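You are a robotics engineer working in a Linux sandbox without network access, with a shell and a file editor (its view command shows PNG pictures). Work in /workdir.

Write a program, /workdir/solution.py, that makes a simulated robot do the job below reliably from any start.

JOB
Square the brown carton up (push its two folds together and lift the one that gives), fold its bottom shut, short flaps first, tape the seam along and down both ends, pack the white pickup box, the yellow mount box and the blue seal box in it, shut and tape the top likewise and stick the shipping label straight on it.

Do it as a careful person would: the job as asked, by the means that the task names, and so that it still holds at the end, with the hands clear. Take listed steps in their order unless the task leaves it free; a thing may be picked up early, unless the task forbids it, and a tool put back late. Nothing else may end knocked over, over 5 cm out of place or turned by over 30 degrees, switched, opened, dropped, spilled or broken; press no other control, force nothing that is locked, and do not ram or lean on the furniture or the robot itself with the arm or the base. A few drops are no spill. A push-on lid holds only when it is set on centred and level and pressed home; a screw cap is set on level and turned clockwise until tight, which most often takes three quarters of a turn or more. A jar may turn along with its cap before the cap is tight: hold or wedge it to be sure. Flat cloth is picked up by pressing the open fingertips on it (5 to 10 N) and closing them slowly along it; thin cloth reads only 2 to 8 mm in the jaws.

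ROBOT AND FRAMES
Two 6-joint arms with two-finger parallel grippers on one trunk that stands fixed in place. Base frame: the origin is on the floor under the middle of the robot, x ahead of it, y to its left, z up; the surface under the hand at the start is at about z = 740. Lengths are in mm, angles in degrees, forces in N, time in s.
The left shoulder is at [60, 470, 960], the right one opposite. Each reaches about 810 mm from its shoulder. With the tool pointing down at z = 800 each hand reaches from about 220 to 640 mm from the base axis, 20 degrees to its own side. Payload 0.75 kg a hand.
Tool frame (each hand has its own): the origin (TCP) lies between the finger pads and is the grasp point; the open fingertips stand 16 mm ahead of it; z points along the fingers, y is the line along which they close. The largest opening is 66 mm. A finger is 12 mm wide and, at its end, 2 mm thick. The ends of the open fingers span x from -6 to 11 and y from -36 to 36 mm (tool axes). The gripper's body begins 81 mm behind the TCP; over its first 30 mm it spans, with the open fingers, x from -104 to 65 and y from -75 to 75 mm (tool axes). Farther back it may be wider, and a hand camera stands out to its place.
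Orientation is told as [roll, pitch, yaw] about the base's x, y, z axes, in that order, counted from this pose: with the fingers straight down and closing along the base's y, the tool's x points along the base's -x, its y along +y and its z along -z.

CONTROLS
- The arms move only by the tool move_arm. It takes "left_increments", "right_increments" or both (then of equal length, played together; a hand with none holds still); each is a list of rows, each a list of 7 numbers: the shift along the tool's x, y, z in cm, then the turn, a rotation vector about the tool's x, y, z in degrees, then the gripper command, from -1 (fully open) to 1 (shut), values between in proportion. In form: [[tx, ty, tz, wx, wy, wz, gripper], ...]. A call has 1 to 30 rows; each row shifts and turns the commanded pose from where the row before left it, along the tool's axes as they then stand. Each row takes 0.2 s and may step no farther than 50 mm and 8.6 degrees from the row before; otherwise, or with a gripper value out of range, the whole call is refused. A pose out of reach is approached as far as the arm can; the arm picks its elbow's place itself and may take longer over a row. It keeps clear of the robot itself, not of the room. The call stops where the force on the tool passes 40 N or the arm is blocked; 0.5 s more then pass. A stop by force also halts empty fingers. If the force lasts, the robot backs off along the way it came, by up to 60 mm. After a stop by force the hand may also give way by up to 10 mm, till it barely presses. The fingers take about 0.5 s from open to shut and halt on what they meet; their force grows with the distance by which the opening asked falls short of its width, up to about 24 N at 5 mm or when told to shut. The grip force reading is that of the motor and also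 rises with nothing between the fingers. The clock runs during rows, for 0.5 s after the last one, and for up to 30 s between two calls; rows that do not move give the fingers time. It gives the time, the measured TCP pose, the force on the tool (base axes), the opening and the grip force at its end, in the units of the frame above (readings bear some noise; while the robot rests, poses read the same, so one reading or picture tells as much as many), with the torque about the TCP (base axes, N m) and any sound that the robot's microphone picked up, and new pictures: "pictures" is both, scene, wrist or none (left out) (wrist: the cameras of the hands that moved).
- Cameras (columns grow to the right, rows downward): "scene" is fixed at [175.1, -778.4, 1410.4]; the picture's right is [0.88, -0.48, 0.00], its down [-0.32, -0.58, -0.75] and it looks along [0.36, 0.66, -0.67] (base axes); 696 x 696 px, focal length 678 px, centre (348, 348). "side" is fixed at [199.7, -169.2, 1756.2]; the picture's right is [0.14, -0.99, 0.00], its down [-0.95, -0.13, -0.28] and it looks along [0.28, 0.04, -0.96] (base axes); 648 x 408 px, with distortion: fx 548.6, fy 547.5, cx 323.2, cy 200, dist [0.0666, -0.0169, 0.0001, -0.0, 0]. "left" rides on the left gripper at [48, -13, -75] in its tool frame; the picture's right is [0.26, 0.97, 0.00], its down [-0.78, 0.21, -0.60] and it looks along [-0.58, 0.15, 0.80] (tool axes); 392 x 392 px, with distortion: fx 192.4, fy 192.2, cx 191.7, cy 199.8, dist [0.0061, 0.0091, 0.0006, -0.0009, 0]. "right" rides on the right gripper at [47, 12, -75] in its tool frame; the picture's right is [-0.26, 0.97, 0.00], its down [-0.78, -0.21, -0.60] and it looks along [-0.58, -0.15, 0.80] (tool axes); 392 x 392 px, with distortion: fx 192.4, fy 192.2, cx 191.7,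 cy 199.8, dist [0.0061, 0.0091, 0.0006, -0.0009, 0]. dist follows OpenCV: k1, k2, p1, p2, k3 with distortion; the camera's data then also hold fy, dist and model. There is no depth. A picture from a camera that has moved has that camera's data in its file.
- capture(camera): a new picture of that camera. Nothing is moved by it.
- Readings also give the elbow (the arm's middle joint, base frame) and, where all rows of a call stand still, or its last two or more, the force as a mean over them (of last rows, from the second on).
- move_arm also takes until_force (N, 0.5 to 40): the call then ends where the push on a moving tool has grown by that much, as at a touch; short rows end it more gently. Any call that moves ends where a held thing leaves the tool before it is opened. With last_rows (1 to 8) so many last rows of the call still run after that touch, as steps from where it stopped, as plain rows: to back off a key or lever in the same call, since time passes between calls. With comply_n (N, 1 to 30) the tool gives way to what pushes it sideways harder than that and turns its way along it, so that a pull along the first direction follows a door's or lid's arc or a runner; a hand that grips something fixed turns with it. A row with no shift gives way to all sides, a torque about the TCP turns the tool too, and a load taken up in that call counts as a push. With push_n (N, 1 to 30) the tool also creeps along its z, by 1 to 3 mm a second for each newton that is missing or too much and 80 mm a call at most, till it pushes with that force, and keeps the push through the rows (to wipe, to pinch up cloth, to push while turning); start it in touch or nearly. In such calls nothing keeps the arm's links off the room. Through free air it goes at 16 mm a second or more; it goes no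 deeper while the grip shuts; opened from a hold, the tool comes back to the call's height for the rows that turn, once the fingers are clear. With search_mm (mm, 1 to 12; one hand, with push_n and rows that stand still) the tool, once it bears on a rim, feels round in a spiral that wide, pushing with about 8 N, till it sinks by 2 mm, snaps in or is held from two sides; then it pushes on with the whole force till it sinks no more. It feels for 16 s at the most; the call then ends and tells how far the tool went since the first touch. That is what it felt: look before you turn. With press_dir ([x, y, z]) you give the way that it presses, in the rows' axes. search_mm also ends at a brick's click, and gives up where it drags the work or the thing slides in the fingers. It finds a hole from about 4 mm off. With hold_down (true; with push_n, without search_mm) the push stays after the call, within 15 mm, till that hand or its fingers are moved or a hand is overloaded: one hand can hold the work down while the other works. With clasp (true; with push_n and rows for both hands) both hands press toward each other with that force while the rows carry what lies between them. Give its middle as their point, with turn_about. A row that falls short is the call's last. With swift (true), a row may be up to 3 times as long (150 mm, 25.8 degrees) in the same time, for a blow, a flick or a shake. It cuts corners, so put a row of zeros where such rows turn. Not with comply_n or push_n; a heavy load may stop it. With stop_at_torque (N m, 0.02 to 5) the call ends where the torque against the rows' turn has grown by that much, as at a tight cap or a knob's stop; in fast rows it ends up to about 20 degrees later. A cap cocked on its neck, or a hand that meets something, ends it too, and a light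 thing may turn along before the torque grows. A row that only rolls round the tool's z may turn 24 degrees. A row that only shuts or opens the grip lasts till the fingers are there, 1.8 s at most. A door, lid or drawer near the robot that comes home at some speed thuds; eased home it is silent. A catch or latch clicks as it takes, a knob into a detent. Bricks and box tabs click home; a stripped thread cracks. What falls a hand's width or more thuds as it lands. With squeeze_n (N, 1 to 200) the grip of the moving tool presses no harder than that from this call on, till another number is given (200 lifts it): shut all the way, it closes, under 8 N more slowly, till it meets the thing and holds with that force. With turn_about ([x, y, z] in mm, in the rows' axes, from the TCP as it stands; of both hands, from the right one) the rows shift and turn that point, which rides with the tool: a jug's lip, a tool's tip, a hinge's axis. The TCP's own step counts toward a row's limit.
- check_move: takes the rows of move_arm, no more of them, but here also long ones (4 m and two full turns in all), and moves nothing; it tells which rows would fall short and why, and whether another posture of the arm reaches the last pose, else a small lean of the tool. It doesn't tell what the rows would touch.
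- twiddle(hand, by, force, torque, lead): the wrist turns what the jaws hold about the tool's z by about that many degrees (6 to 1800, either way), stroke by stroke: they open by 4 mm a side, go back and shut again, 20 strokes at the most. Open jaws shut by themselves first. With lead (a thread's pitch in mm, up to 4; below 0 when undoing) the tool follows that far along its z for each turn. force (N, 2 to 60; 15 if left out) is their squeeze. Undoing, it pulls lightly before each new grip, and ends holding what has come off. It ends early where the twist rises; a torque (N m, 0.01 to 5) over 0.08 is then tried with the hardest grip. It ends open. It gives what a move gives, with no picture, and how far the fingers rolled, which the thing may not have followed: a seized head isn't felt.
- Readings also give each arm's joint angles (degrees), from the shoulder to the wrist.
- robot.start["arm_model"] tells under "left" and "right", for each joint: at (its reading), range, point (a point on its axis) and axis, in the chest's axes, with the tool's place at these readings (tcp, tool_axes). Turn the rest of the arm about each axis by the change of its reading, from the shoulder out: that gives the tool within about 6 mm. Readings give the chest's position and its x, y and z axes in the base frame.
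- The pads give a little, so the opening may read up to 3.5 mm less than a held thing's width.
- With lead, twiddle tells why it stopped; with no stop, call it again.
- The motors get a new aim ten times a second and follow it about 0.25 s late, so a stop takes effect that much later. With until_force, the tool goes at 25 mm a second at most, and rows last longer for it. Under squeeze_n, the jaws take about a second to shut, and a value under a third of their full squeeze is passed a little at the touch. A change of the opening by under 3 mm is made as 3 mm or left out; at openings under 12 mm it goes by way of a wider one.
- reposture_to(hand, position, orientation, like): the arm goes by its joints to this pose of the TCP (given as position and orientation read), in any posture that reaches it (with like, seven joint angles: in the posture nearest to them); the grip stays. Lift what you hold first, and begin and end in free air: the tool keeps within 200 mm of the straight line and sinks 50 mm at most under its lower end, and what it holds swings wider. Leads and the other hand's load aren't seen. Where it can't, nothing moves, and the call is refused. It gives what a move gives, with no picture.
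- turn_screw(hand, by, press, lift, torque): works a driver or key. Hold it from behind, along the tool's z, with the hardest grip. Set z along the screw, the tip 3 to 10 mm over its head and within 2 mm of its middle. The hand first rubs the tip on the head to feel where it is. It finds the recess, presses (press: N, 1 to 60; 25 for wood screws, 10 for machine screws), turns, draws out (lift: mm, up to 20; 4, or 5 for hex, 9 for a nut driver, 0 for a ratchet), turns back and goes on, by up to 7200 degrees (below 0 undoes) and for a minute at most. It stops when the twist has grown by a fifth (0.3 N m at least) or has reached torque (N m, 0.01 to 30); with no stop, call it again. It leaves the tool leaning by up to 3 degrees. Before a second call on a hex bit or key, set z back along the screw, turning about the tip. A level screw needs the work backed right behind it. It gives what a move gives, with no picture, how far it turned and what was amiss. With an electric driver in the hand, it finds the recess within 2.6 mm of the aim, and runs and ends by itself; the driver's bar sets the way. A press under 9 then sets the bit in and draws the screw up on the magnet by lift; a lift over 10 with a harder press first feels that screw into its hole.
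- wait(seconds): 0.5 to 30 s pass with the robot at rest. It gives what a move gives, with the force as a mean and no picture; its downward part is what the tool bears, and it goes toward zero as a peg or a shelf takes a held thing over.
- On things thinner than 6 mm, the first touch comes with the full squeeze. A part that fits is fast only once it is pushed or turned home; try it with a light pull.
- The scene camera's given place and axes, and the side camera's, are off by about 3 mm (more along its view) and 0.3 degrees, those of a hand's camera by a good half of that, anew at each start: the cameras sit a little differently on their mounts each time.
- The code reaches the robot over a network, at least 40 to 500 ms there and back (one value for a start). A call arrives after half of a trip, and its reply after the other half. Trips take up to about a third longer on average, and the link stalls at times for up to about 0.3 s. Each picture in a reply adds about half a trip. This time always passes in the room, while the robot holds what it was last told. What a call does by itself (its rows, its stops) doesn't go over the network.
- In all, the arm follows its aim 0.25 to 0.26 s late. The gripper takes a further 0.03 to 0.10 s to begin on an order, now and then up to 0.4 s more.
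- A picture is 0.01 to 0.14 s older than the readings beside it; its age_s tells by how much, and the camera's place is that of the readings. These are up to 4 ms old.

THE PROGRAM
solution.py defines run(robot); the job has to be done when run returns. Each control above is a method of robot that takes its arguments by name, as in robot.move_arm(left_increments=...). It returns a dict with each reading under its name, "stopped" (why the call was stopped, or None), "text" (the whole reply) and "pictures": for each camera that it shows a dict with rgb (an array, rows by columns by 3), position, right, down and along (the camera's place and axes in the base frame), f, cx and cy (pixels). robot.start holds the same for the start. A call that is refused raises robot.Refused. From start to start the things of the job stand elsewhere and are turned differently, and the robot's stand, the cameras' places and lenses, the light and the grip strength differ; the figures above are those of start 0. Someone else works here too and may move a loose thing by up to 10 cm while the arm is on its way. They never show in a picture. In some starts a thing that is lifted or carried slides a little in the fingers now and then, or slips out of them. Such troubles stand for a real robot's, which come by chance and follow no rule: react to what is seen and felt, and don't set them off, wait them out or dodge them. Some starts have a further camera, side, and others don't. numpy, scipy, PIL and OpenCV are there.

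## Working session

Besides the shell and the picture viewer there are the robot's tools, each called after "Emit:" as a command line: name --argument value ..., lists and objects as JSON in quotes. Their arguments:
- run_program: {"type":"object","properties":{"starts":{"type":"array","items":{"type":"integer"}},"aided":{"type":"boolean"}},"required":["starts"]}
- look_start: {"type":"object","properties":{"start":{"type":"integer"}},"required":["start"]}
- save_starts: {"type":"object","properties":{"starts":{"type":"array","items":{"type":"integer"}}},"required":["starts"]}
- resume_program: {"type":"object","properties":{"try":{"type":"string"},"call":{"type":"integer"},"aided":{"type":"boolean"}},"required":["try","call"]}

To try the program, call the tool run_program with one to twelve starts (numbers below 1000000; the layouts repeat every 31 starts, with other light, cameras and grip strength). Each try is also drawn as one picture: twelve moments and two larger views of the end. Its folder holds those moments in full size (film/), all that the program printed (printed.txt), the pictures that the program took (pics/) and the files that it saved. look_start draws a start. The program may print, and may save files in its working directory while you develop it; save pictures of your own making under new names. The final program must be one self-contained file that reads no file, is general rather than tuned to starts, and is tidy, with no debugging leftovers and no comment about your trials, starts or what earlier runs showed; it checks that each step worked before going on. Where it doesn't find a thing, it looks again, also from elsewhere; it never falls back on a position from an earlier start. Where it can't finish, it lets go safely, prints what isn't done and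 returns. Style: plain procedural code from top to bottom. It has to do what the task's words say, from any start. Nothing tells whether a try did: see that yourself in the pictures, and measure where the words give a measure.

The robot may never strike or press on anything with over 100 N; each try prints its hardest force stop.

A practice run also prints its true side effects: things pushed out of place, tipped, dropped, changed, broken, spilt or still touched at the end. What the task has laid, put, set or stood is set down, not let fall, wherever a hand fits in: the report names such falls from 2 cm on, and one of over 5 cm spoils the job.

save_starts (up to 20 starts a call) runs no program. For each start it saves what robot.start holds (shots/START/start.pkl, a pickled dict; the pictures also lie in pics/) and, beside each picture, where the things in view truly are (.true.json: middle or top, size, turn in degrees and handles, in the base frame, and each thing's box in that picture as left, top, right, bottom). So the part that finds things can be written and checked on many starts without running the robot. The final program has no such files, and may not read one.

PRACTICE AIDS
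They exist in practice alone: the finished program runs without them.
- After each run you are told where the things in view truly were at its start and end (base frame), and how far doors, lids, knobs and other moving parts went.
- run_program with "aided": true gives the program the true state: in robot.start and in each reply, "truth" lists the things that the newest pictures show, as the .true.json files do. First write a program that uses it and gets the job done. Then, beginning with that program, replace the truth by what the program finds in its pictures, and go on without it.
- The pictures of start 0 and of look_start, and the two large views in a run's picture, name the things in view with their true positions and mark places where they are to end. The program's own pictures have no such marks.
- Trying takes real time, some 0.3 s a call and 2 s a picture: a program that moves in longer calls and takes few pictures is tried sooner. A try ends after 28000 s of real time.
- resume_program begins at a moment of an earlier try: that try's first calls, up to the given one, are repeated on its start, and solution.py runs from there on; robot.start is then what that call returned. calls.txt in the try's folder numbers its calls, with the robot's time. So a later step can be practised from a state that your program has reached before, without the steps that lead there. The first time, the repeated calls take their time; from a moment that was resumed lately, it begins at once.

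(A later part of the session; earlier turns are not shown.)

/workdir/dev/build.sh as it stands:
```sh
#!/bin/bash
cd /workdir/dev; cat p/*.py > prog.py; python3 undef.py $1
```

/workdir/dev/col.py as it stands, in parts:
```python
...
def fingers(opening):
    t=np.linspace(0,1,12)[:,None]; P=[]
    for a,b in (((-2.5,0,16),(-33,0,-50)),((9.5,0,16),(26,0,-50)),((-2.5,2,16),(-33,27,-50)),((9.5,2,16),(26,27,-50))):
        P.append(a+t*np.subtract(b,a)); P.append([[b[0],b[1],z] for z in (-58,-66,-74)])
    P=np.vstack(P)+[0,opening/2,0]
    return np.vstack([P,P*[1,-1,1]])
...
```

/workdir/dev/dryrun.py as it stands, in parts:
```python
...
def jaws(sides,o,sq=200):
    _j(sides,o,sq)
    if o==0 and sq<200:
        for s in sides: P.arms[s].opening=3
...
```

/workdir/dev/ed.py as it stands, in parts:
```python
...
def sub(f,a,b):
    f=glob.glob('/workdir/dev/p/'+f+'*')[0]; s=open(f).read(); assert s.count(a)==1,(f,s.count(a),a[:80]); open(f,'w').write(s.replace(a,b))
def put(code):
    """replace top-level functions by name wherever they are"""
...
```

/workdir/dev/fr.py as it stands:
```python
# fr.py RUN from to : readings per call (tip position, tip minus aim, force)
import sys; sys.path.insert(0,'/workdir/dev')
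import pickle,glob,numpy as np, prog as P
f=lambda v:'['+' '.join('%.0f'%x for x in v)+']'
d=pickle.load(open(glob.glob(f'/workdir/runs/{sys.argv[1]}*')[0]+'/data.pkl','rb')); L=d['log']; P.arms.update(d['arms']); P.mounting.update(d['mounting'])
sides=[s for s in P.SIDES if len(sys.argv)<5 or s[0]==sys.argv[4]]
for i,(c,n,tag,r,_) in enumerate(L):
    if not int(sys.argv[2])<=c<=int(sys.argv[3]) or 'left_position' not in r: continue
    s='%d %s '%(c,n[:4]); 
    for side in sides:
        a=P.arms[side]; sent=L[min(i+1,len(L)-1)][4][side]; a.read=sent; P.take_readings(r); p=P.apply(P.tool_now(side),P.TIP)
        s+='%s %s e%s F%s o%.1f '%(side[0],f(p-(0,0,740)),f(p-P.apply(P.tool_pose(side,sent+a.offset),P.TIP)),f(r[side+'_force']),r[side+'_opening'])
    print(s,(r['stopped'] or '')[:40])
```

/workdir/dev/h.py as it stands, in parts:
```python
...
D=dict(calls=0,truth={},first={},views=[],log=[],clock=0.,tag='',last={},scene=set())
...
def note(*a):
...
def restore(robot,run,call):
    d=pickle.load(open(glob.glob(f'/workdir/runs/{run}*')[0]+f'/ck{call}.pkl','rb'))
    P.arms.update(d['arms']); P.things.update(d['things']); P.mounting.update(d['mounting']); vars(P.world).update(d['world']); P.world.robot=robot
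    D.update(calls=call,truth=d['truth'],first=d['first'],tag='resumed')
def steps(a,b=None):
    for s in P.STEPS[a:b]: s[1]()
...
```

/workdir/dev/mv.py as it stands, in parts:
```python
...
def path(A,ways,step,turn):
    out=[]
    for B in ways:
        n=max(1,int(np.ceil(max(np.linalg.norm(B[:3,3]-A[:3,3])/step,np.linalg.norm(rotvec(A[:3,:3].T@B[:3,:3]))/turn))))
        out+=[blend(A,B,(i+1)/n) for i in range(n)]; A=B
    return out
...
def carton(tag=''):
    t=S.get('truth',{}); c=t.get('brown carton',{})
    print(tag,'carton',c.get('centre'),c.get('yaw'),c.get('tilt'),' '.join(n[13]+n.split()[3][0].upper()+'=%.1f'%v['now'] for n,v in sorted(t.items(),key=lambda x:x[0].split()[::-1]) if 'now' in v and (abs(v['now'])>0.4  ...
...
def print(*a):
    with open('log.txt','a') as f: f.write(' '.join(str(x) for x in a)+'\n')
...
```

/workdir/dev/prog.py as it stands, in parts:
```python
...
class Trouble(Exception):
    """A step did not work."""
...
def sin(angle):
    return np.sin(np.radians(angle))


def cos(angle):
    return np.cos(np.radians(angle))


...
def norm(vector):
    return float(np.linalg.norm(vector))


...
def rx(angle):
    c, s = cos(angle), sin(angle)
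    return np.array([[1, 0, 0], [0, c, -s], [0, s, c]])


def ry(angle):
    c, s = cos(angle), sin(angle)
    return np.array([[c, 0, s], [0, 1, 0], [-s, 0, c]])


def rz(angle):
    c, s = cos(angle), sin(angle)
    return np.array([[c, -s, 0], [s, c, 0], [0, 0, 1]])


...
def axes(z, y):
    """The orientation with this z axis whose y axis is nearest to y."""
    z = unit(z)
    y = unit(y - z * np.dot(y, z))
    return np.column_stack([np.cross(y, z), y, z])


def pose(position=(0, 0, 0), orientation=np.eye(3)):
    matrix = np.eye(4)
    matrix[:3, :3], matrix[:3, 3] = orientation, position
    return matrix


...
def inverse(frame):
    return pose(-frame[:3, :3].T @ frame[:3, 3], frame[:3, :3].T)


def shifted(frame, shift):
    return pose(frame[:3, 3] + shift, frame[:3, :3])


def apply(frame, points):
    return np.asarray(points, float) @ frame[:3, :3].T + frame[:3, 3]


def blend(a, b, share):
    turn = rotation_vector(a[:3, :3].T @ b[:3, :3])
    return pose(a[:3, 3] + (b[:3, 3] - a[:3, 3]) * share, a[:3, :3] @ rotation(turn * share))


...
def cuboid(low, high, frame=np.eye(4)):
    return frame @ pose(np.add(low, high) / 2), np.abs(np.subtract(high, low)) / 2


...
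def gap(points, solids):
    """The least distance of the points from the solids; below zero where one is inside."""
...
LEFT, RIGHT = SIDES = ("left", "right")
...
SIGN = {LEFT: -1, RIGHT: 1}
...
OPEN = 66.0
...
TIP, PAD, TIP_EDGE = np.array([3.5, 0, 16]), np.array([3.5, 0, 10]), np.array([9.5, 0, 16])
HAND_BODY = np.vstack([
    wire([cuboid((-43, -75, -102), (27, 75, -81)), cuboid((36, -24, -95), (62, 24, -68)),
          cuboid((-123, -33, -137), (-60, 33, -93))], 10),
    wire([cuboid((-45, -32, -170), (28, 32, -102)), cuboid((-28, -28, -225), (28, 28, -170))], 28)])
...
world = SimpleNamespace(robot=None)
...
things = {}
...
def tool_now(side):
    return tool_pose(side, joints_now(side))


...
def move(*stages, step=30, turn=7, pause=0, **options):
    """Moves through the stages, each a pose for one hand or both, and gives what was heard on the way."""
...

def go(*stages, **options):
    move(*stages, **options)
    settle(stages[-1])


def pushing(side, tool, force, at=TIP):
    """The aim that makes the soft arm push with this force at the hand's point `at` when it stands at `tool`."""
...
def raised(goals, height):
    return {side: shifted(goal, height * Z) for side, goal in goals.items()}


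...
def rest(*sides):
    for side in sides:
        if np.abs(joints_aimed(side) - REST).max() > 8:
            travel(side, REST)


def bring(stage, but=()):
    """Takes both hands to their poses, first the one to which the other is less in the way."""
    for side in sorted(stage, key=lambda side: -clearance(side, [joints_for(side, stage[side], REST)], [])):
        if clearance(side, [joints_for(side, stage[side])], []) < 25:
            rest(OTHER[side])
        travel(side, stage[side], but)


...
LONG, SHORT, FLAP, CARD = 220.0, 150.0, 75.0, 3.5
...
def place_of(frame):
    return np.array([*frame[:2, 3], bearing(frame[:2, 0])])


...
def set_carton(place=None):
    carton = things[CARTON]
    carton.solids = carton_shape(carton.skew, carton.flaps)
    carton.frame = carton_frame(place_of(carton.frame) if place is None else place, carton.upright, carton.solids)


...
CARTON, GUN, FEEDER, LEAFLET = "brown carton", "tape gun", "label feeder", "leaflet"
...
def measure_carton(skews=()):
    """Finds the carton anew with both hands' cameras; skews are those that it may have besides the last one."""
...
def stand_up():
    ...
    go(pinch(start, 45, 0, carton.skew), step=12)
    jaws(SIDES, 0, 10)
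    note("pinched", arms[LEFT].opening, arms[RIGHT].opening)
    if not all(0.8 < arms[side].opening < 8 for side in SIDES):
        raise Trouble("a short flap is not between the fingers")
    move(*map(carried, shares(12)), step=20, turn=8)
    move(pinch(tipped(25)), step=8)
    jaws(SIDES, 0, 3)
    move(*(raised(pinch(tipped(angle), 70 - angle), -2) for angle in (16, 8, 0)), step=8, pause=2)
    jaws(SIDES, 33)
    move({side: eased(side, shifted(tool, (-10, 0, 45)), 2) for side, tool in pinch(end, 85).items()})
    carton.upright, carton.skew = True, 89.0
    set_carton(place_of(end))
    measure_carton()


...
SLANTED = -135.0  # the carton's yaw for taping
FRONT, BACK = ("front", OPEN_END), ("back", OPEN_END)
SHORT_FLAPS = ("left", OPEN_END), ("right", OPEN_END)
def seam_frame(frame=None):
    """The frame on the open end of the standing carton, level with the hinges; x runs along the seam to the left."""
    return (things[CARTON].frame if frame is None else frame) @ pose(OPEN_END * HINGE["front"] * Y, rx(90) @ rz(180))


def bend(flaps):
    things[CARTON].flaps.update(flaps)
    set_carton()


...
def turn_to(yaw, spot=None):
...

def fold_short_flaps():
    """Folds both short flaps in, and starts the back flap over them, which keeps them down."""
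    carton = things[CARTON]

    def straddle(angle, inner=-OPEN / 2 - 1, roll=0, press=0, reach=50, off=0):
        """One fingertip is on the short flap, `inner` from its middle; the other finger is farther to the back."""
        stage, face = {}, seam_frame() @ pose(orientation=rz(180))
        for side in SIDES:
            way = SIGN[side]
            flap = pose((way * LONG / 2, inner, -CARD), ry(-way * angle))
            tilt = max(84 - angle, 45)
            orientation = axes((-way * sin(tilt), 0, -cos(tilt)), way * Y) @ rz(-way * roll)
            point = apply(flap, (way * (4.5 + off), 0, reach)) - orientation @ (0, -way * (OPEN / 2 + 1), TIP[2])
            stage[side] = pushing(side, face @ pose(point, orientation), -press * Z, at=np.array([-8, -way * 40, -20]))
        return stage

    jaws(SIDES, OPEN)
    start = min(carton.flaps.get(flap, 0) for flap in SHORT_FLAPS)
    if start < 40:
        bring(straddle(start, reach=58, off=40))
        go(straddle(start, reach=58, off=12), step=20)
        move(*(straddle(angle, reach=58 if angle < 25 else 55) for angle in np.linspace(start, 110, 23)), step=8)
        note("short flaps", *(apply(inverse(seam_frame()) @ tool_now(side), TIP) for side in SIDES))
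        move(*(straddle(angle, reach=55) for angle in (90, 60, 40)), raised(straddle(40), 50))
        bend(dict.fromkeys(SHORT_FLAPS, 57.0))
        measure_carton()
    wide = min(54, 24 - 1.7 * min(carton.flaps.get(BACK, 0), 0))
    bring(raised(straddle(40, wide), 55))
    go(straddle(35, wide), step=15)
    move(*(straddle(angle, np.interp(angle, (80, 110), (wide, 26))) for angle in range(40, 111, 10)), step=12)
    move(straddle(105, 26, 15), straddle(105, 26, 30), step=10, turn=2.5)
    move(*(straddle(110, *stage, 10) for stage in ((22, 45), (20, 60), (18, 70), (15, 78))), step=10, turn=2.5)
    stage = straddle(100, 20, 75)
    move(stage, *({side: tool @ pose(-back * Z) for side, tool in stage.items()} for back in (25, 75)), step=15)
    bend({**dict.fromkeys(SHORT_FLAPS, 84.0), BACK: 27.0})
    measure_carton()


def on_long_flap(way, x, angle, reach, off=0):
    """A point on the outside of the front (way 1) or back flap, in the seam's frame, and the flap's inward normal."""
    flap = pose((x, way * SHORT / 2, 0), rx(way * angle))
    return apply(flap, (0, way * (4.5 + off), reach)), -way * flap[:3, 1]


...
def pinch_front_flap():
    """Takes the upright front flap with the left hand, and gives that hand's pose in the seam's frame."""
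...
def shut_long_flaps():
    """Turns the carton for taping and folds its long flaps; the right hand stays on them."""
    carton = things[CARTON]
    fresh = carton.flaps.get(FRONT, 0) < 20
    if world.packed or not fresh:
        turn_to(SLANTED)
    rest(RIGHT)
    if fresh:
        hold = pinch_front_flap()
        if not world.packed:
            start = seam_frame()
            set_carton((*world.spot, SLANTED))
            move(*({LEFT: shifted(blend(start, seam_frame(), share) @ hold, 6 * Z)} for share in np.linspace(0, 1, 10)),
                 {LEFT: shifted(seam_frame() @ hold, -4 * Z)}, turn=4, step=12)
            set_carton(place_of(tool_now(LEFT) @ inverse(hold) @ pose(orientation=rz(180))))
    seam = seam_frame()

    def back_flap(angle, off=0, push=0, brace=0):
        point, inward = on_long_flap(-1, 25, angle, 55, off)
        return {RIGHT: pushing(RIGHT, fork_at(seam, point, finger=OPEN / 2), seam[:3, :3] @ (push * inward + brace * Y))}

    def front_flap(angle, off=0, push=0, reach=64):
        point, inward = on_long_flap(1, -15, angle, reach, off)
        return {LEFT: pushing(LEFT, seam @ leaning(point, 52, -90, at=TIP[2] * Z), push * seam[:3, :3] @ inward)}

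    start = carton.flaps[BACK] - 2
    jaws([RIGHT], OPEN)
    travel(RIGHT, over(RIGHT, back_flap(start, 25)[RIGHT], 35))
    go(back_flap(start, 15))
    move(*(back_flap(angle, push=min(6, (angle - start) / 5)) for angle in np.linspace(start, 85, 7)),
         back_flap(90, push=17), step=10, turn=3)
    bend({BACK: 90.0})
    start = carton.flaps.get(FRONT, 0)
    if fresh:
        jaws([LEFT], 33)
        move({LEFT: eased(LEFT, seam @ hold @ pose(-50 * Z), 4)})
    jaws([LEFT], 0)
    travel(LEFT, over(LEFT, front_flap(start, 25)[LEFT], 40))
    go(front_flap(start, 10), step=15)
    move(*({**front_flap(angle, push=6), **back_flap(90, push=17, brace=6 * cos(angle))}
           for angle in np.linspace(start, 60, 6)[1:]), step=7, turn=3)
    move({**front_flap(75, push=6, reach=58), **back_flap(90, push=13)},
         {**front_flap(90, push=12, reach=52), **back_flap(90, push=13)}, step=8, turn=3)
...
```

```bash
cd /workdir/dev; cat ed.py; cat > /tmp/e.py <<'E'
from ed import *
sub('6_','''    move(*(straddle(110, *stage, 10) for stage in ((22, 45), (20, 60), (18, 70), (15, 78))), step=10, turn=2.5)
    stage = straddle(100, 20, 75)
    move(stage, *({side: tool @ pose(-back * Z) for side, tool in stage.items()} for back in (25, 75)), step=15)
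    bend({**dict.fromkeys(SHORT_FLAPS, 84.0), BACK: 27.0})
''','''    move(*(straddle(110, inner, roll, 10) for inner, roll in ((22, 45), (19, 60), (8, 62))), step=10, turn=2.5)
    note("rolled", *(apply(inverse(seam_frame()) @ tool_now(side), TIP) for side in SIDES))
    move(*(straddle(*stage, 10) for stage in ((105, -5, 52), (102, -14, 36), (100, -21, 20), (97, -26, 5))), step=8, turn=3)
    note("back flap", *(apply(inverse(seam_frame()) @ tool_now(side), TIP) for side in SIDES))
    move(straddle(95, -26, 5), raised(straddle(95, -26, 5), 85), step=12)
    bend({**dict.fromkeys(SHORT_FLAPS, 87.0), BACK: 44.0})
''')
sub('6_','''    fresh = carton.flaps.get(FRONT, 0) < 20
    if world.packed or not fresh:
        turn_to(SLANTED)
    rest(RIGHT)
    if fresh:
        hold = pinch_front_flap()
        if not world.packed:
            start = seam_frame()
            set_carton((*world.spot, SLANTED))
            move(*({LEFT: shifted(blend(start, seam_frame(), share) @ hold, 6 * Z)} for share in np.linspace(0, 1, 10)),
                 {LEFT: shifted(seam_frame() @ hold, -4 * Z)}, turn=4, step=12)
            set_carton(place_of(tool_now(LEFT) @ inverse(hold) @ pose(orientation=rz(180))))
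''','''    pinched = not world.packed and carton.flaps.get(FRONT, 0) < 20
    if pinched:
        rest(RIGHT)
        hold, start = pinch_front_flap(), seam_frame()
        set_carton((*world.spot, SLANTED))
        move(*({LEFT: shifted(blend(start, seam_frame(), share) @ hold, 6 * Z)} for share in np.linspace(0, 1, 10)),
             {LEFT: shifted(seam_frame() @ hold, -4 * Z)}, turn=4, step=12)
        set_carton(place_of(tool_now(LEFT) @ inverse(hold) @ pose(orientation=rz(180))))
    else:
        turn_to(SLANTED)
''')
sub('6_','''    bend({BACK: 90.0})
    start = carton.flaps.get(FRONT, 0)
    if fresh:
''','''    note("back flap down", apply(inverse(seam) @ tool_now(RIGHT), TIP), apply(inverse(seam) @ back_flap(90)[RIGHT], TIP))
    if not near(back_flap(90), 18):
        raise Trouble("the back flap does not go down")
    bend({BACK: 90.0})
    start = carton.flaps.get(FRONT, 0)
    if pinched:
''')
sub('1_0','''def go(*stages''','''def near(goals, within):
    return all(norm(apply(goal, TIP) - apply(tool_now(side), TIP)) < within for side, goal in goals.items())


def go(*stages''')
sub('5_','70 - angle), -2)','70 - angle), -5)')
E
PYTHONPATH=. python3 /tmp/e.py; ./build.sh; cat > ../solution.py <<'E'
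import sys; sys.path.insert(0,'/workdir/dev')
from h import *
@guard
def run(robot):
    D['scene']={P.CARTON,'rolled','back flap','back flap down','long flaps','held','packed'}
    restore(robot,'073_start10',250); steps(3)
E
python3 dryrun.py 10 2>&1 | tail -3
```

```text
import re,glob
def sub(f,a,b):
    f=glob.glob('/workdir/dev/p/'+f+'*')[0]; s=open(f).read(); assert s.count(a)==1,(f,s.count(a),a[:80]); open(f,'w').write(s.replace(a,b))
def put(code):
    """replace top-level functions by name wherever they are"""
    for part in re.split(r'\n\n\n(?=def )',code.strip('\n')):
        name=re.match(r'def (\w+)',part).group(1); hit=0
        for f in sorted(glob.glob('/workdir/dev/p/*.py')):
            s=open(f).read(); m=re.search(r'^def %s\(.*?\n(?=\n*(?:[^\s)]|\Z))'%name,s,re.S|re.M)
            if m: open(f,'w').write(s[:m.start()]+part.rstrip('\n')+'\n'+s[m.end():]); hit+=1; last=f; prev=name
        if not hit:
            s=open(last).read(); m=re.search(r'^def %s\(.*?\n(?=\n*(?:[^\s)]|\Z))'%prev,s,re.S|re.M); open(last,'w').write(s[:m.end()]+'\n\n'+part.rstrip('\n')+'\n'+s[m.end():]); prev=name
def drop(name):
    for f in sorted(glob.glob('/workdir/dev/p/*.py')):
        s=open(f).read(); m=re.search(r'^def %s\(.*?\n(?=[^\s)]|\Z)'%name,s,re.S|re.M)
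        if m: open(f,'w').write(s[:m.start()]+s[m.end():])
10 ok sim 1323 cpu 14 227 [378.   3.] [ 392. -182.  -87.] [ 405. -105.  -90.] 0
    travel right 3 [ 16.  13. 119.  33.   0.  55.]
```

Emit:
resume_program --try "073_start10" --call 250 --aided true

```text
start 10: the program ran to its end; ended at 583 s after 90 calls; force stops 0; side effects: pack carton back is still touched; pack carton back bottom is still touched; pack carton front bottom is still touched; picture: runs/075_start10/film.png
truly, at the start (base frame, mm): white pickup box middle [309.0, -508.0, 757.0], turned -71.0 degrees; brown carton inside top [344.0, -109.0, 818.0], turned -87.0 degrees; yellow mount box middle [366.0, 218.0, 760.0], turned 34.0 degrees; blue seal box middle [341.0, 96.0, 755.0], turned -35.0 degrees; shipping label middle [568.0, -398.0, 815.0], turned -95.0 degrees; brown carton left bottom flap middle [302.0, -76.0, 748.0], turned to 0.0 degrees (shut 90.0, open 0.0); brown carton left wall middle [387.0, -72.0, 748.0], turned to 2.0 degrees (shut 90.0, open 0.0); brown carton front bottom flap middle [300.0, -111.0, 742.0], turned to 0.0 degrees (shut 90.0, open 0.0); brown carton left top flap middle [471.0, -67.0, 748.0], turned to 0.0 degrees (shut 90.0, open 0.0); brown carton front top flap middle [477.0, -102.0, 742.0], turned to 0.0 degrees (shut 90.0, open 0.0); brown carton back wall middle [396.0, -256.0, 751.0], turned to 178.0 degrees (shut 90.0, open 0.0); brown carton back bottom flap middle [307.0, -261.0, 751.0], turned to 0.0 degrees (shut 90.0, open 0.0); brown carton back top flap middle [484.0, -252.0, 751.0], turned to 0.0 degrees (shut 90.0, open 0.0); label feeder middle [594.0, -400.0, 777.0], turned -95.0 degrees; red tape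 gun middle [549.0, 230.0, 769.0], turned -78.0 degrees
truly, at the end (base frame, mm): brown carton middle [317.0, 56.0, 865.0], turned -131.0 degrees; white pickup box middle [309.0, -508.0, 757.0], turned -71.0 degrees; brown carton inside top [375.0, 7.0, 910.0], turned -131.0 degrees; yellow mount box middle [368.0, 339.0, 760.0], turned 34.0 degrees; blue seal box middle [287.0, 398.0, 755.0], turned -34.0 degrees; shipping label middle [568.0, -398.0, 815.0], turned -95.0 degrees; brown carton front bottom flap middle [317.0, 56.0, 954.0], turned to 1.8 degrees (shut 90.0, open 0.0); brown carton back bottom flap middle [421.0, -40.0, 954.0], turned to 15.9 degrees (shut 90.0, open 0.0); brown carton back wall middle [430.0, -48.0, 866.0], turned to 92.2 degrees (shut 90.0, open 0.0); brown carton right bottom flap middle [326.0, -52.0, 914.0], turned to 87.4 degrees (shut 90.0, open 0.0); brown carton left bottom flap middle [421.0, 63.0, 924.0], turned to 72.7 degrees (shut 90.0, open 0.0); brown carton left wall middle [446.0, 89.0, 866.0], turned to 87.8 degrees (shut 90.0, open 0.0); brown carton right wall middle [300.0, -81.0, 866.0], turned to 87.8 degrees (shut 90.0, open 0.0); brown carton back top flap middle [431.0, -49.0, 778.0], turned to -2.5 degrees (shut 90.0, open 0.0); brown carton left top flap middle [446.0, 89.0, 781.0], turned to 0.0 degrees (shut 90.0, open 0.0); brown carton front top flap middle [323.0, 51.0, 777.0], turned to 11.5 degrees (shut 90.0, open 0.0)
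truly, parts that move: brown carton left bottom flap turns from 90 (shut) to 0 (open) degrees: 0 at the start, -0.1 to 109.2 on the way, 72.7 at the end; brown carton left wall turns from 90 (shut) to 0 (open) degrees: 2 at the start, 2 to 90.9 on the way, 87.8 at the end; brown carton front bottom flap turns from 90 (shut) to 0 (open) degrees: 0 at the start, -3.7 to 1.8 on the way, 1.8 at the end; brown carton left top flap turns from 90 (shut) to 0 (open) degrees: 0 at the start, 0 to 0 on the way, 0 at the end; brown carton front top flap turns from 90 (shut) to 0 (open) degrees: 0 at the start, 0 to 11.5 on the way, 11.5 at the end; brown carton back wall turns from 90 (shut) to 0 (open) degrees: 178 at the start, 89.1 to 178 on the way, 92.2 at the end; brown carton back bottom flap turns from 90 (shut) to 0 (open) degrees: 0 at the start, -0.3 to 40 on the way, 15.9 at the end; brown carton back top flap turns from 90 (shut) to 0 (open) degrees: 0 at the start, -7.1 to 3 on the way, -2.5 at the end
```

```bash
cd /workdir; dev/l 075_start10 . 30; python3 dev/fr.py 075_start10 305 316; ls runs/075_start10/*.jpg
```

```text
== 075_start10
250 411 >> stand_up
261 433 pinched 3 3
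277 462 brown carton [377 3 -91 90] 0.86 330 true [378 -2 -91] z866 sk90 bT2
278 462 scene brown carton true [378 -4 -91] z866 sk87 
278 462 >> fold_short_flaps
286 484 short flaps [52 -1 -10] [-52 -1 -8]
297 503 brown carton [379 3 -89 88 57 56] 0.80 394 true [380 -1 -90] z866 sk87 lB50 rB50
298 503 scene brown carton true [380 -1 -90] z866 sk87 lB50 rB50
307 526 rolled [43 -28 6] [-43 -30 7]
308 526 scene rolled true [370 0 -90] z865 sk88 bB40 lB106 rB106 bT-7
309 531 back flap [56 -5 -12] [-52 -7 2]
310 531 scene back flap true [343 -4 -88] z865 sk87 bB25 lB108 rB101 bT-4
321 551 brown carton [350 -1 -88 87 22] 0.65 397 true [344 -7 -89] z866 sk88 bB17 lB73 rB88 fT8
322 551 scene brown carton true  sk87 
322 551 >> shut_long_flaps
338 583 back flap down [57 -92 -4] [54 -35 9]
339 583 scene back flap down true [373 4 -131] z866 sk88 bB16 fB2 lB73 rB87 bT-2 fT12
339 583 ERROR [('run', 6), ('steps', 79), ('shut_and_tape', 1655), ('shut_long_flaps', 1558)] Trouble('the back flap does not go down')
340 583 scene error true [373 4 -131] z866 sk88 bB16 fB2 lB73 rB87 bT-2 fT12
340 583 end, real 216 s, cpu 2
305 move l [439 61 169] e[1 -2 7] F[-1 -0 7] o65.9 r [442 -53 170] e[2 2 8] F[2 2 6] o65.9  
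306 move l [442 61 176] e[10 11 -2] F[2 4 -3] o65.7 r [447 -54 177] e[13 -12 -1] F[-0 -6 -3] o65.5  
307 move l [407 47 182] e[10 0 17] F[7 -6 7] o65.7 r [410 -39 183] e[12 -0 17] F[11 7 9] o65.7  
309 move l [383 60 164] e[-0 -3 4] F[9 -8 1] o65.9 r [387 -48 178] e[2 8 18] F[9 11 9] o65.9  
311 move l [384 61 259] e[-2 2 -4] F[1 -2 -6] o65.9 r [387 -53 257] e[-1 -1 -5] F[1 2 -6] o65.9  
312 move l [279 171 320] e[0 1 1] F[5 -5 3] o65.9 r [387 -52 259] e[-1 -1 -3] F[1 0 -5] o65.9  
313 repo l [279 171 320] e[-0 1 1] F[5 -5 0] o65.9 r [387 -52 259] e[-1 -1 -3] F[1 1 -6] o65.9  
315 move l [355 448 411] e[-0 -1 -1] F[-5 0 -6] o65.9 r [387 -52 261] e[-1 -0 -1] F[0 1 -5] o65.9  
316 repo l [355 449 411] e[-0 -0 -1] F[-6 -0 -8] o65.9 r [387 -52 261] e[-0 -0 -1] F[0 2 -4] o65.9  
runs/075_start10/s0278_brown_carton.jpg
runs/075_start10/s0298_brown_carton.jpg
runs/075_start10/s0308_rolled.jpg
runs/075_start10/s0310_back_flap.jpg
runs/075_start10/s0322_brown_carton.jpg
runs/075_start10/s0339_back_flap_down.jpg
runs/075_start10/s0340_error.jpg
```

```bash
cd /workdir; cat > dev/crop.py <<'E'
# crop.py RUN call call ... : crops of the scene jpgs round the carton -> /tmp/a.png
import sys,glob,os
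from PIL import Image
d=glob.glob(f'/workdir/runs/{sys.argv[1]}*')[0]; box=tuple(map(int,os.environ.get('B','250,100,650,500').split(',')))
ims=[Image.open(glob.glob(f'{d}/s{int(c):04d}*')[0]).crop(box) for c in sys.argv[2:]]; n=min(len(ims),3); s=int(os.environ.get('S',1200//max(n,2)))
w=Image.new('RGB',(s*n,s*((len(ims)+n-1)//n)))
for i,im in enumerate(ims): w.paste(im.resize((s,s),Image.LANCZOS),(s*(i%n),s*(i//n)))
w.save('/tmp/a.png')
E
python3 dev/crop.py 075_start10 308 310; sed -n 1,40p runs/046_start10/solution.py; cut -c1-220 runs/046_start10/printed.txt | head -30
```

```text
import sys; sys.path.insert(0,'/workdir/dev')
from kt import *
S['resume']='045'
@guard
def run(robot):
    K=carton_truth() if 'dry' not in os.getcwd() else pose([381,4.4,866.3],rz(-87)@rx(-90)); F=face(K)
    P=lambda a,rho=0,yi=24,N=0,o=66,**k:{s:loaded(s,F@straddle(a,rho,yi,o,tilt=48,s=SG[s],sy=1,**k),[0,0,-N],at=(15,SG[s]*40,-20)) for s in SIDES}
    seq=lambda W,**k:move(**{s:[w[s] for w in W] for s in SIDES},**k)
    def look(t): show(t); K=carton_truth(); carton(); print([(S['qc',s]-S['q',s]) for s in SIDES]); return K
    for w in ((15,26,10),(30,26,10),(45,22,10),(60,20,10),(70,18,10),(78,15,10)):
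        seq([P(110,*w)],step=10,turn=2.5,ok=True); look(w)
    move(**{s:[T,T@pose([0,0,-25]),T@pose([0,0,-75])] for s,T in P(100,75,20).items()},step=15); look('out')
```

View /tmp/a.png

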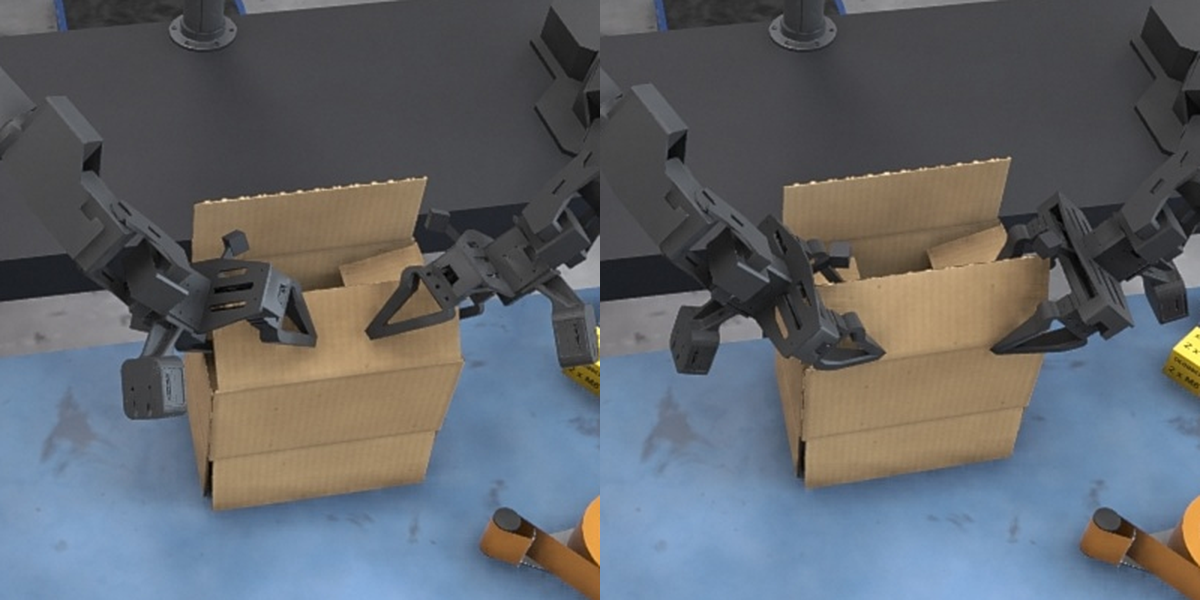

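```bash
cd /workdir; cat > /tmp/g.py <<'E'
import sys; sys.path.insert(0,'/workdir/dev')
from prog import *
def tool(x,inner,z,roll,tilt,way=1):
    o = axes((-way * sin(tilt), 0, -cos(tilt)), way * Y) @ rz(-way * roll)
    return pose(np.array([way*x,inner,z]) - o @ (0, -way * (OPEN / 2 + 1), TIP[2]),o)
def dense():
    pts=[]
    for s in np.linspace(0,1,45):
        z=16-66*s
        for x in np.linspace(-2.5-30.5*s,9.5+16.5*s,11):
            for y in (0,1+12*s,2+25*s): pts.append((x,y,z))
    return np.array(pts)
F=dense()+Y*OPEN/2
wall=[cuboid((110,-75,-100),(113.5,75,0)),cuboid((-113,75,-100),(113,78.5,0))]
def show(x,inner,roll,tilt,zmin=-30):
    for z in np.arange(10,zmin,-1.):
        T=tool(x,inner,z,roll,tilt); P=apply(T,np.vstack([F,F*(1,-1,1),HAND_BODY]))
        if gap(P,wall)<0.3: break
    outer,inn=apply(T,F),apply(T,F*(1,-1,1))
    sh=[a for a in range(60,135) if gap(inn,[cuboid((0,-72,0),(CARD,72,FLAP),pose((110,0,-CARD),ry(-a)))])<0.7]
    res=[]
    for p in (outer,inn,apply(T,HAND_BODY)):
        hit=[a for a in range(-20,100) if gap(p,[cuboid((-107,0,0),(107,CARD,FLAP),pose((0,SHORT/2,0),rx(a)))])<0.7]
        res.append((min(hit),max(hit)) if hit else None)
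    a=res[0][1] if res[0] else 0
    loc=apply(inverse(pose((0,SHORT/2,0),rx(a))),outer); loc=loc[(abs(loc[:,0])<107)&(loc[:,2]<75)&(loc[:,2]>0)]
    c=loc[loc[:,1].argmin()] if len(loc) else [0,0,0]
    print((x,inner,roll),'z',z,'short',max(sh) if sh else None,'back>=',a,'<=',res[1][0] if res[1] else None,'body',res[2],'contact x,reach',round(c[0]),round(c[2]))
for tilt in (58,65):
  print('tilt',tilt)
  for st in [(60,28,0),(60,30,20),(60,32,35),(60,32,45),(60,30,55),(60,20,60),(60,10,60),(60,0,58),(60,-12,50),(60,-24,38),(60,-34,24),(60,-42,10),(60,-45,0)]: show(*st,tilt)
E
python3 /tmp/g.py
```

```text
tilt 58
(60, 28, 0) z -4.0 short 126 back>= -17 <= 41 body None contact x,reach 102 57
(60, 30, 20) z 0.0 short 131 back>= -4 <= 44 body None contact x,reach 90 74
(60, 32, 35) z 1.0 short 125 back>= 3 <= 47 body None contact x,reach 72 75
(60, 32, 45) z 1.0 short 124 back>= 10 <= 50 body None contact x,reach 62 75
(60, 30, 55) z 0.0 short 131 back>= 20 <= 54 body None contact x,reach 28 53
(60, 20, 60) z -1.0 short 134 back>= 33 <= 61 body None contact x,reach 27 60
(60, 10, 60) z -1.0 short 134 back>= 40 <= 65 body None contact x,reach 27 66
(60, 0, 58) z -1.0 short 134 back>= 46 <= 70 body None contact x,reach 27 70
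(60, -12, 50) z 0.0 short 134 back>= 49 <= 78 body None contact x,reach 30 71
(60, -24, 38) z 1.0 short 125 back>= 56 <= None body None contact x,reach 39 56
(60, -34, 24) z 0.0 short 134 back>= 70 <= None body None contact x,reach 47 51
(60, -42, 10) z -2.0 short 134 back>= 88 <= None body None contact x,reach 55 51
(60, -45, 0) z -4.0 short 126 back>= 99 <= None body None contact x,reach 61 51
tilt 65
(60, 28, 0) z 2.0 short 118 back>= -17 <= 41 body None contact x,reach 106 55
(60, 30, 20) z 6.0 short 115 back>= -4 <= 44 body None contact x,reach 96 74
(60, 32, 35) z 7.0 short 129 back>= 3 <= 48 body None contact x,reach 75 74
(60, 32, 45) z 7.0 short 125 back>= 9 <= 51 body None contact x,reach 63 75
(60, 30, 55) z 6.0 short 116 back>= 17 <= 56 body None contact x,reach 52 75
(60, 20, 60) z 6.0 short 104 back>= 28 <= 61 body None contact x,reach 33 69
(60, 10, 60) z 6.0 short 104 back>= 35 <= 66 body None contact x,reach 33 74
(60, 0, 58) z 6.0 short 113 back>= 39 <= 70 body None contact x,reach 35 75
(60, -12, 50) z 7.0 short 107 back>= 43 <= 77 body None contact x,reach 37 75
(60, -24, 38) z 7.0 short 129 back>= 50 <= None body None contact x,reach 43 62
(60, -34, 24) z 7.0 short 107 back>= 61 <= None body None contact x,reach 49 55
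(60, -42, 10) z 4.0 short 129 back>= 80 <= None body None contact x,reach 56 52
(60, -45, 0) z 2.0 short 118 back>= 96 <= None body None contact x,reach 106 35
```

```bash
cd /workdir/dev
cat > /tmp/e.py <<'E'
from ed import *
put('''
def fold_short_flaps():
    """Folds both short flaps in, and then the back flap over them, which keeps them down."""
    carton = things[CARTON]

    def straddle(angle, inner=-OPEN / 2 - 1, roll=0, press=0, tilt=55, reach=50, off=0):
        """One fingertip is on the short flap, `inner` from its middle; the other finger is farther to the back."""
        stage, face = {}, seam_frame() @ pose(orientation=rz(180))
        for side in SIDES:
            way = SIGN[side]
            flap = pose((way * LONG / 2, inner, -CARD), ry(-way * angle))
            orientation = axes((-way * sin(tilt), 0, -cos(tilt)), way * Y) @ rz(-way * roll)
            point = apply(flap, (way * (4.5 + off), 0, reach)) - orientation @ (0, -way * (OPEN / 2 + 1), TIP[2])
            stage[side] = pushing(side, face @ pose(point, orientation), -press * Z, at=np.array([0, -way * 45, -30]))
        return stage

    def centred(angle, off=0):
        return straddle(angle, tilt=max(84 - angle, 45), reach=58 if angle < 25 else 55, off=off)

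    jaws(SIDES, OPEN)
    start = min(carton.flaps.get(flap, 0) for flap in SHORT_FLAPS)
    if start < 40:
        bring(centred(start, 40))
        go(centred(start, 12), step=20)
        move(*map(centred, np.linspace(start, 110, 23)), step=8)
        move(*map(centred, (90, 60, 40)), raised(centred(40), 50))
        bend(dict.fromkeys(SHORT_FLAPS, 52.0))
        measure_carton()
    wide = min(54, 26 - 1.7 * min(carton.flaps.get(BACK, 0), 0))
    bring(raised(straddle(35, wide), 55))
    go(straddle(33, wide), step=15)
    move(*(straddle(angle, wide, press=(angle - 33) / 12) for angle in range(43, 94, 10)), step=12)
    move(straddle(93, (wide + 30) / 2, 20, 6), straddle(93, 32, 35, 7), straddle(93, 32, 45, 9), step=10, turn=2.5)
    note("rolled", *(apply(inverse(seam_frame()) @ tool_now(side), TIP) for side in SIDES))
    move(*(straddle(93, inner, roll, 10) for inner, roll in ((29, 55), (18, 60), (0, 56))), step=6, turn=2.5)
    note("rolled", *(apply(inverse(seam_frame()) @ tool_now(side), TIP) for side in SIDES))
    move(*(straddle(93, inner, roll, 10) for inner, roll in ((-12, 46), (-24, 34), (-32, 22), (-37, 8))), step=6, turn=3)
    note("back flap", *(apply(inverse(seam_frame()) @ tool_now(side), TIP) for side in SIDES))
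    move(straddle(90, -37, 8), raised(straddle(90, -30, 8), 90), step=12)
    bend({**dict.fromkeys(SHORT_FLAPS, 87.0), BACK: 44.0})
    measure_carton()
''')
E
PYTHONPATH=. python3 /tmp/e.py; ./build.sh; python3 dryrun.py 10 2>&1 | tail -3; cat > ../solution.py <<'E'
import sys; sys.path.insert(0,'/workdir/dev')
from h import *
@guard
def run(robot):
    D['scene']={P.CARTON,'rolled','back flap','back flap down','long flaps','held','packed'}
    restore(robot,'075_start10',278); steps(4)
E
sed -n '276,280p' ../runs/075_start10/calls.txt
```

```text
10 ok sim 1322 cpu 15 227 [378.   3.] [ 392. -182.  -87.] [ 405. -105.  -90.] 0
    travel right 3 [ 16.  13. 119.  33.   0.  55.]
276 461.7 s move_arm
277 462.5 s reposture_to
278 462.5 s capture
279 464.4 s move_arm
280 469.7 s move_arm
```

Emit:
resume_program --try "075_start10" --call 278 --aided true

```text
start 10: the program ran to its end; ended at 584 s after 65 calls; force stops 0; side effects: pack carton back is still touched; pack carton back bottom is still touched; pack carton front bottom is still touched; picture: runs/076_start10/film.png
truly, at the start (base frame, mm): white pickup box middle [309.0, -508.0, 757.0], turned -71.0 degrees; brown carton inside top [344.0, -109.0, 818.0], turned -87.0 degrees; yellow mount box middle [366.0, 218.0, 760.0], turned 34.0 degrees; blue seal box middle [341.0, 96.0, 755.0], turned -35.0 degrees; shipping label middle [568.0, -398.0, 815.0], turned -95.0 degrees; brown carton left bottom flap middle [302.0, -76.0, 748.0], turned to 0.0 degrees (shut 90.0, open 0.0); brown carton left wall middle [387.0, -72.0, 748.0], turned to 2.0 degrees (shut 90.0, open 0.0); brown carton front bottom flap middle [300.0, -111.0, 742.0], turned to 0.0 degrees (shut 90.0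, open 0.0); brown carton left top flap middle [471.0, -67.0, 748.0], turned to 0.0 degrees (shut 90.0, open 0.0); brown carton front top flap middle [477.0, -102.0, 742.0], turned to 0.0 degrees (shut 90.0, open 0.0); brown carton back wall middle [396.0, -256.0, 751.0], turned to 178.0 degrees (shut 90.0, open 0.0); brown carton back bottom flap middle [307.0, -261.0, 751.0], turned to 0.0 degrees (shut 90.0, open 0.0); brown carton back top flap middle [484.0, -252.0, 751.0], turned to 0.0 degrees (shut 90.0, open 0.0); label feeder middle [594.0, -400.0, 777.0], turned -95.0 degrees; red tape gun middle [549.0, 230.0, 769.0], turned -78.0 degrees
truly, at the end (base frame, mm): brown carton middle [317.0, 58.0, 865.0], turned -131.0 degrees; white pickup box middle [309.0, -508.0, 757.0], turned -71.0 degrees; brown carton inside top [374.0, 7.0, 910.0], turned -131.0 degrees; yellow mount box middle [368.0, 339.0, 760.0], turned 34.0 degrees; blue seal box middle [287.0, 398.0, 755.0], turned -34.0 degrees; shipping label middle [568.0, -398.0, 815.0], turned -95.0 degrees; brown carton front bottom flap middle [318.0, 57.0, 954.0], turned to 3.1 degrees (shut 90.0, open 0.0); brown carton back bottom flap middle [426.0, -43.0, 955.0], turned to 7.2 degrees (shut 90.0, open 0.0); brown carton back wall middle [430.0, -46.0, 866.0], turned to 91.3 degrees (shut 90.0, open 0.0); brown carton right bottom flap middle [324.0, -50.0, 920.0], turned to 78.2 degrees (shut 90.0, open 0.0); brown carton left bottom flap middle [425.0, 66.0, 932.0], turned to 59.8 degrees (shut 90.0, open 0.0); brown carton left wall middle [447.0, 90.0, 866.0], turned to 88.7 degrees (shut 90.0, open 0.0); brown carton right wall middle [300.0, -78.0, 866.0], turned to 88.7 degrees (shut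 90.0, open 0.0); brown carton back top flap middle [431.0, -47.0, 778.0], turned to -0.6 degrees (shut 90.0, open 0.0); brown carton left top flap middle [448.0, 89.0, 781.0], turned to 0.0 degrees (shut 90.0, open 0.0); brown carton front top flap middle [323.0, 52.0, 777.0], turned to 11.1 degrees (shut 90.0, open 0.0)
truly, parts that move: brown carton left bottom flap turns from 90 (shut) to 0 (open) degrees: 0 at the start, -0.1 to 102.4 on the way, 59.8 at the end; brown carton left wall turns from 90 (shut) to 0 (open) degrees: 2 at the start, 2 to 90.9 on the way, 88.7 at the end; brown carton front bottom flap turns from 90 (shut) to 0 (open) degrees: 0 at the start, -3.7 to 3.1 on the way, 3.1 at the end; brown carton left top flap turns from 90 (shut) to 0 (open) degrees: 0 at the start, 0 to 0 on the way, 0 at the end; brown carton front top flap turns from 90 (shut) to 0 (open) degrees: 0 at the start, 0 to 11.1 on the way, 11.1 at the end; brown carton back wall turns from 90 (shut) to 0 (open) degrees: 178 at the start, 89.1 to 178 on the way, 91.3 at the end; brown carton back bottom flap turns from 90 (shut) to 0 (open) degrees: 0 at the start, -0.3 to 23.9 on the way, 7.2 at the end; brown carton back top flap turns from 90 (shut) to 0 (open) degrees: 0 at the start, -2.4 to 4.5 on the way, -0.6 at the end
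```

```bash
cd /workdir; dev/l 076_start10 . 30; python3 dev/fr.py 076_start10 302 314; ls runs/076_start10/*.jpg; python3 dev/crop.py 076_start10 $(ls runs/076_start10/*rolled.jpg runs/076_start10/*back_flap.jpg | sed 's/.*\/s0*//;s/_.*//' | sort -n)
```

```text
== 076_start10
278 462 >> fold_short_flaps
298 505 brown carton [379 5 -89 87 47 52] 0.88 378 true [380 -1 -90] z866 sk87 lB50 rB51
299 505 scene brown carton true [380 -1 -90] z866 sk87 lB50 rB51
308 525 rolled [46 -54 14] [-47 -56 14]
309 525 scene rolled true [386 -0 -89] z866 sk88 bB12 lB97 rB97 bT4
310 528 rolled [44 -19 17] [-46 -21 18]
311 528 scene rolled true [358 -1 -89] z865 sk88 bB24 lB97 rB96 bT-2
312 532 back flap [57 6 -4] [-57 4 -2]
313 532 scene back flap true [332 0 -89] z865 sk87 bB10 lB102 rB100
324 553 brown carton [337 2 -89 88 15] 0.67 396 true [332 -2 -90] z866 sk88 bB9 lB60 rB87 fT7
325 553 scene brown carton true  sk87 lB60
325 553 >> shut_long_flaps
341 584 back flap down [58 -92 -4] [54 -35 9]
342 584 scene back flap down true [373 6 -131] z866 sk89 bB7 fB3 lB60 rB78 fT11
342 584 ERROR [('run', 6), ('steps', 79), ('shut_and_tape', 1657), ('shut_long_flaps', 1560)] Trouble('the back flap does not go down')
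343 584 scene error true [373 6 -131] z866 sk89 bB7 fB3 lB60 rB78 fT11
343 584 end, real 143 s, cpu 2
302 move l [437 90 273] e[-1 1 -1] F[-2 2 2] o65.9 r [440 -78 275] e[-1 -1 1] F[-4 -2 1] o65.9  
303 repo l [437 90 273] e[-1 1 -1] F[-2 2 1] o65.9 r [440 -77 276] e[-0 -0 2] F[2 1 3] o65.9  
304 move l [437 90 222] e[-1 -1 3] F[1 -0 4] o65.9 r [441 -77 223] e[1 1 4] F[2 1 4] o65.9  
305 move l [437 91 218] e[-1 -0 1] F[-4 2 1] o65.9 r [441 -79 220] e[1 0 4] F[1 2 4] o65.9  
306 move l [438 91 218] e[-2 1 -1] F[-8 5 -0] o65.9 r [440 -79 220] e[1 0 4] F[1 1 4] o65.9  
307 move l [438 66 177] e[1 -0 8] F[-1 1 6] o65.9 r [441 -53 177] e[3 1 8] F[4 0 6] o65.9  
308 move l [432 52 190] e[3 -2 9] F[3 -4 3] o65.9 r [435 -41 190] e[4 1 10] F[7 4 5] o65.9  
310 move l [397 50 193] e[6 -2 10] F[9 -6 3] o65.9 r [401 -40 194] e[7 0 11] F[11 7 3] o65.9  
312 move l [372 62 172] e[1 -2 5] F[6 -5 0] o65.9 r [376 -52 174] e[3 2 8] F[10 6 2] o65.9  
314 move l [381 61 270] e[-0 0 -4] F[0 -0 -6] o65.9 r [382 -50 268] e[-1 1 -6] F[0 1 -6] o65.9  
runs/076_start10/s0299_brown_carton.jpg
runs/076_start10/s0309_rolled.jpg
runs/076_start10/s0311_rolled.jpg
runs/076_start10/s0313_back_flap.jpg
runs/076_start10/s0325_brown_carton.jpg
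runs/076_start10/s0342_back_flap_down.jpg
runs/076_start10/s0343_error.jpg
```

View /tmp/a.png

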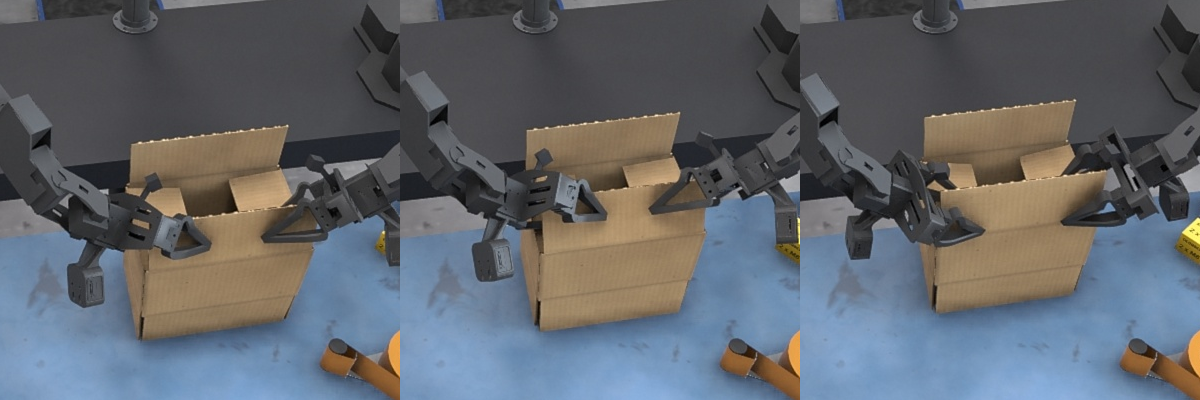

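```bash
cd /workdir/dev
cat > /tmp/e.py <<'E'
from ed import *
put('''
def fold_short_flaps():
    """Folds both short flaps in, and then the back flap over them, which keeps them down."""
    carton = things[CARTON]

    def straddle(point, tilt=45, roll=0, force=(0, 0, 0)):
        """The front fingertips are at the point, mirrored for the right hand; rolling raises the other fingers."""
        stage, seam = {}, seam_frame()
        for side in SIDES:
            way = SIGN[side]
            orientation = axes((way * sin(tilt), 0, -cos(tilt)), -way * Y) @ rz(-way * roll)
            tool = pose(point * (-way, 1, 1) - orientation @ (0, -way * (OPEN / 2 + 1), TIP[2]), orientation)
            stage[side] = pushing(side, seam @ tool, seam[:3, :3] @ force)
        return stage

    def on_short(angle, y, reach=50, off=0):
        return apply(pose((LONG / 2, y, -CARD), ry(-angle)), (4.5 + off, 0, reach))

    def centred(angle, off=0):
        return straddle(on_short(angle, OPEN / 2 + 1, 58 if angle < 25 else 55, off), max(84 - angle, 45))

    def on_back(angle, reach, roll, push):
        point, inward = on_long_flap(-1, 62, angle, reach)
        return straddle(point + (OPEN + 1) * np.array([0, cos(roll), -sin(roll) * sin(45)]), 45, roll, push * inward)

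    jaws(SIDES, OPEN)
    start = min(carton.flaps.get(flap, 0) for flap in SHORT_FLAPS)
    if start < 40:
        bring(centred(start, 40))
        go(centred(start, 12), step=20)
        move(*map(centred, np.linspace(start, 110, 23)), step=8)
        move(*map(centred, (90, 60, 40)), raised(centred(40), 50))
        bend(dict.fromkeys(SHORT_FLAPS, 52.0))
        measure_carton()
    y = -19 + FLAP * sin(min(carton.flaps.get(BACK, 0), 0))
    bring(raised(straddle(on_short(35, y)), 55))
    go(straddle(on_short(33, y)), step=15)
    move(*(straddle(on_short(angle, y), force=(33 - angle) / 15 * Z) for angle in range(43, 104, 10)), step=12)
    move(*(straddle(on_short(106, y), 45, roll, -press * Z) for roll, press in ((15, 6), (30, 7), (45, 9), (60, 10), (74, 10))),
         step=10, turn=2.5)
    note("rolled", *(apply(inverse(seam_frame()) @ tool_now(side), TIP) for side in SIDES))
    move(on_back(50, 52, 64, 4), on_back(53, 52, 45, 4), step=6, turn=3)
    note("rolled", *(apply(inverse(seam_frame()) @ tool_now(side), TIP) for side in SIDES))
    move(on_back(62, 50, 28, 5), on_back(75, 47, 12, 5), on_back(90, 45, 0, 6), step=6, turn=3)
    note("back flap", *(apply(inverse(seam_frame()) @ tool_now(side), TIP) for side in SIDES))
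    move(on_back(90, 45, 0, 0), raised(on_back(90, 40, 0, 0), 90), step=12)
    bend({**dict.fromkeys(SHORT_FLAPS, 87.0), BACK: 44.0})
    measure_carton()
''')
E
PYTHONPATH=. python3 /tmp/e.py; ./build.sh; python3 dryrun.py 10 2>&1 | tail -3; cat > ../solution.py <<'E'
import sys; sys.path.insert(0,'/workdir/dev')
from h import *
@guard
def run(robot):
    D['scene']={P.CARTON,'rolled','back flap','back flap down','long flaps','held','packed'}
    restore(robot,'075_start10',278); steps(4)
E
```

```text
10 ok sim 1327 cpu 14 227 [378.   3.] [ 392. -182.  -87.] [ 405. -105.  -90.] 0
    travel right 3 [ 16.  13. 119.  33.   0.  55.]
```

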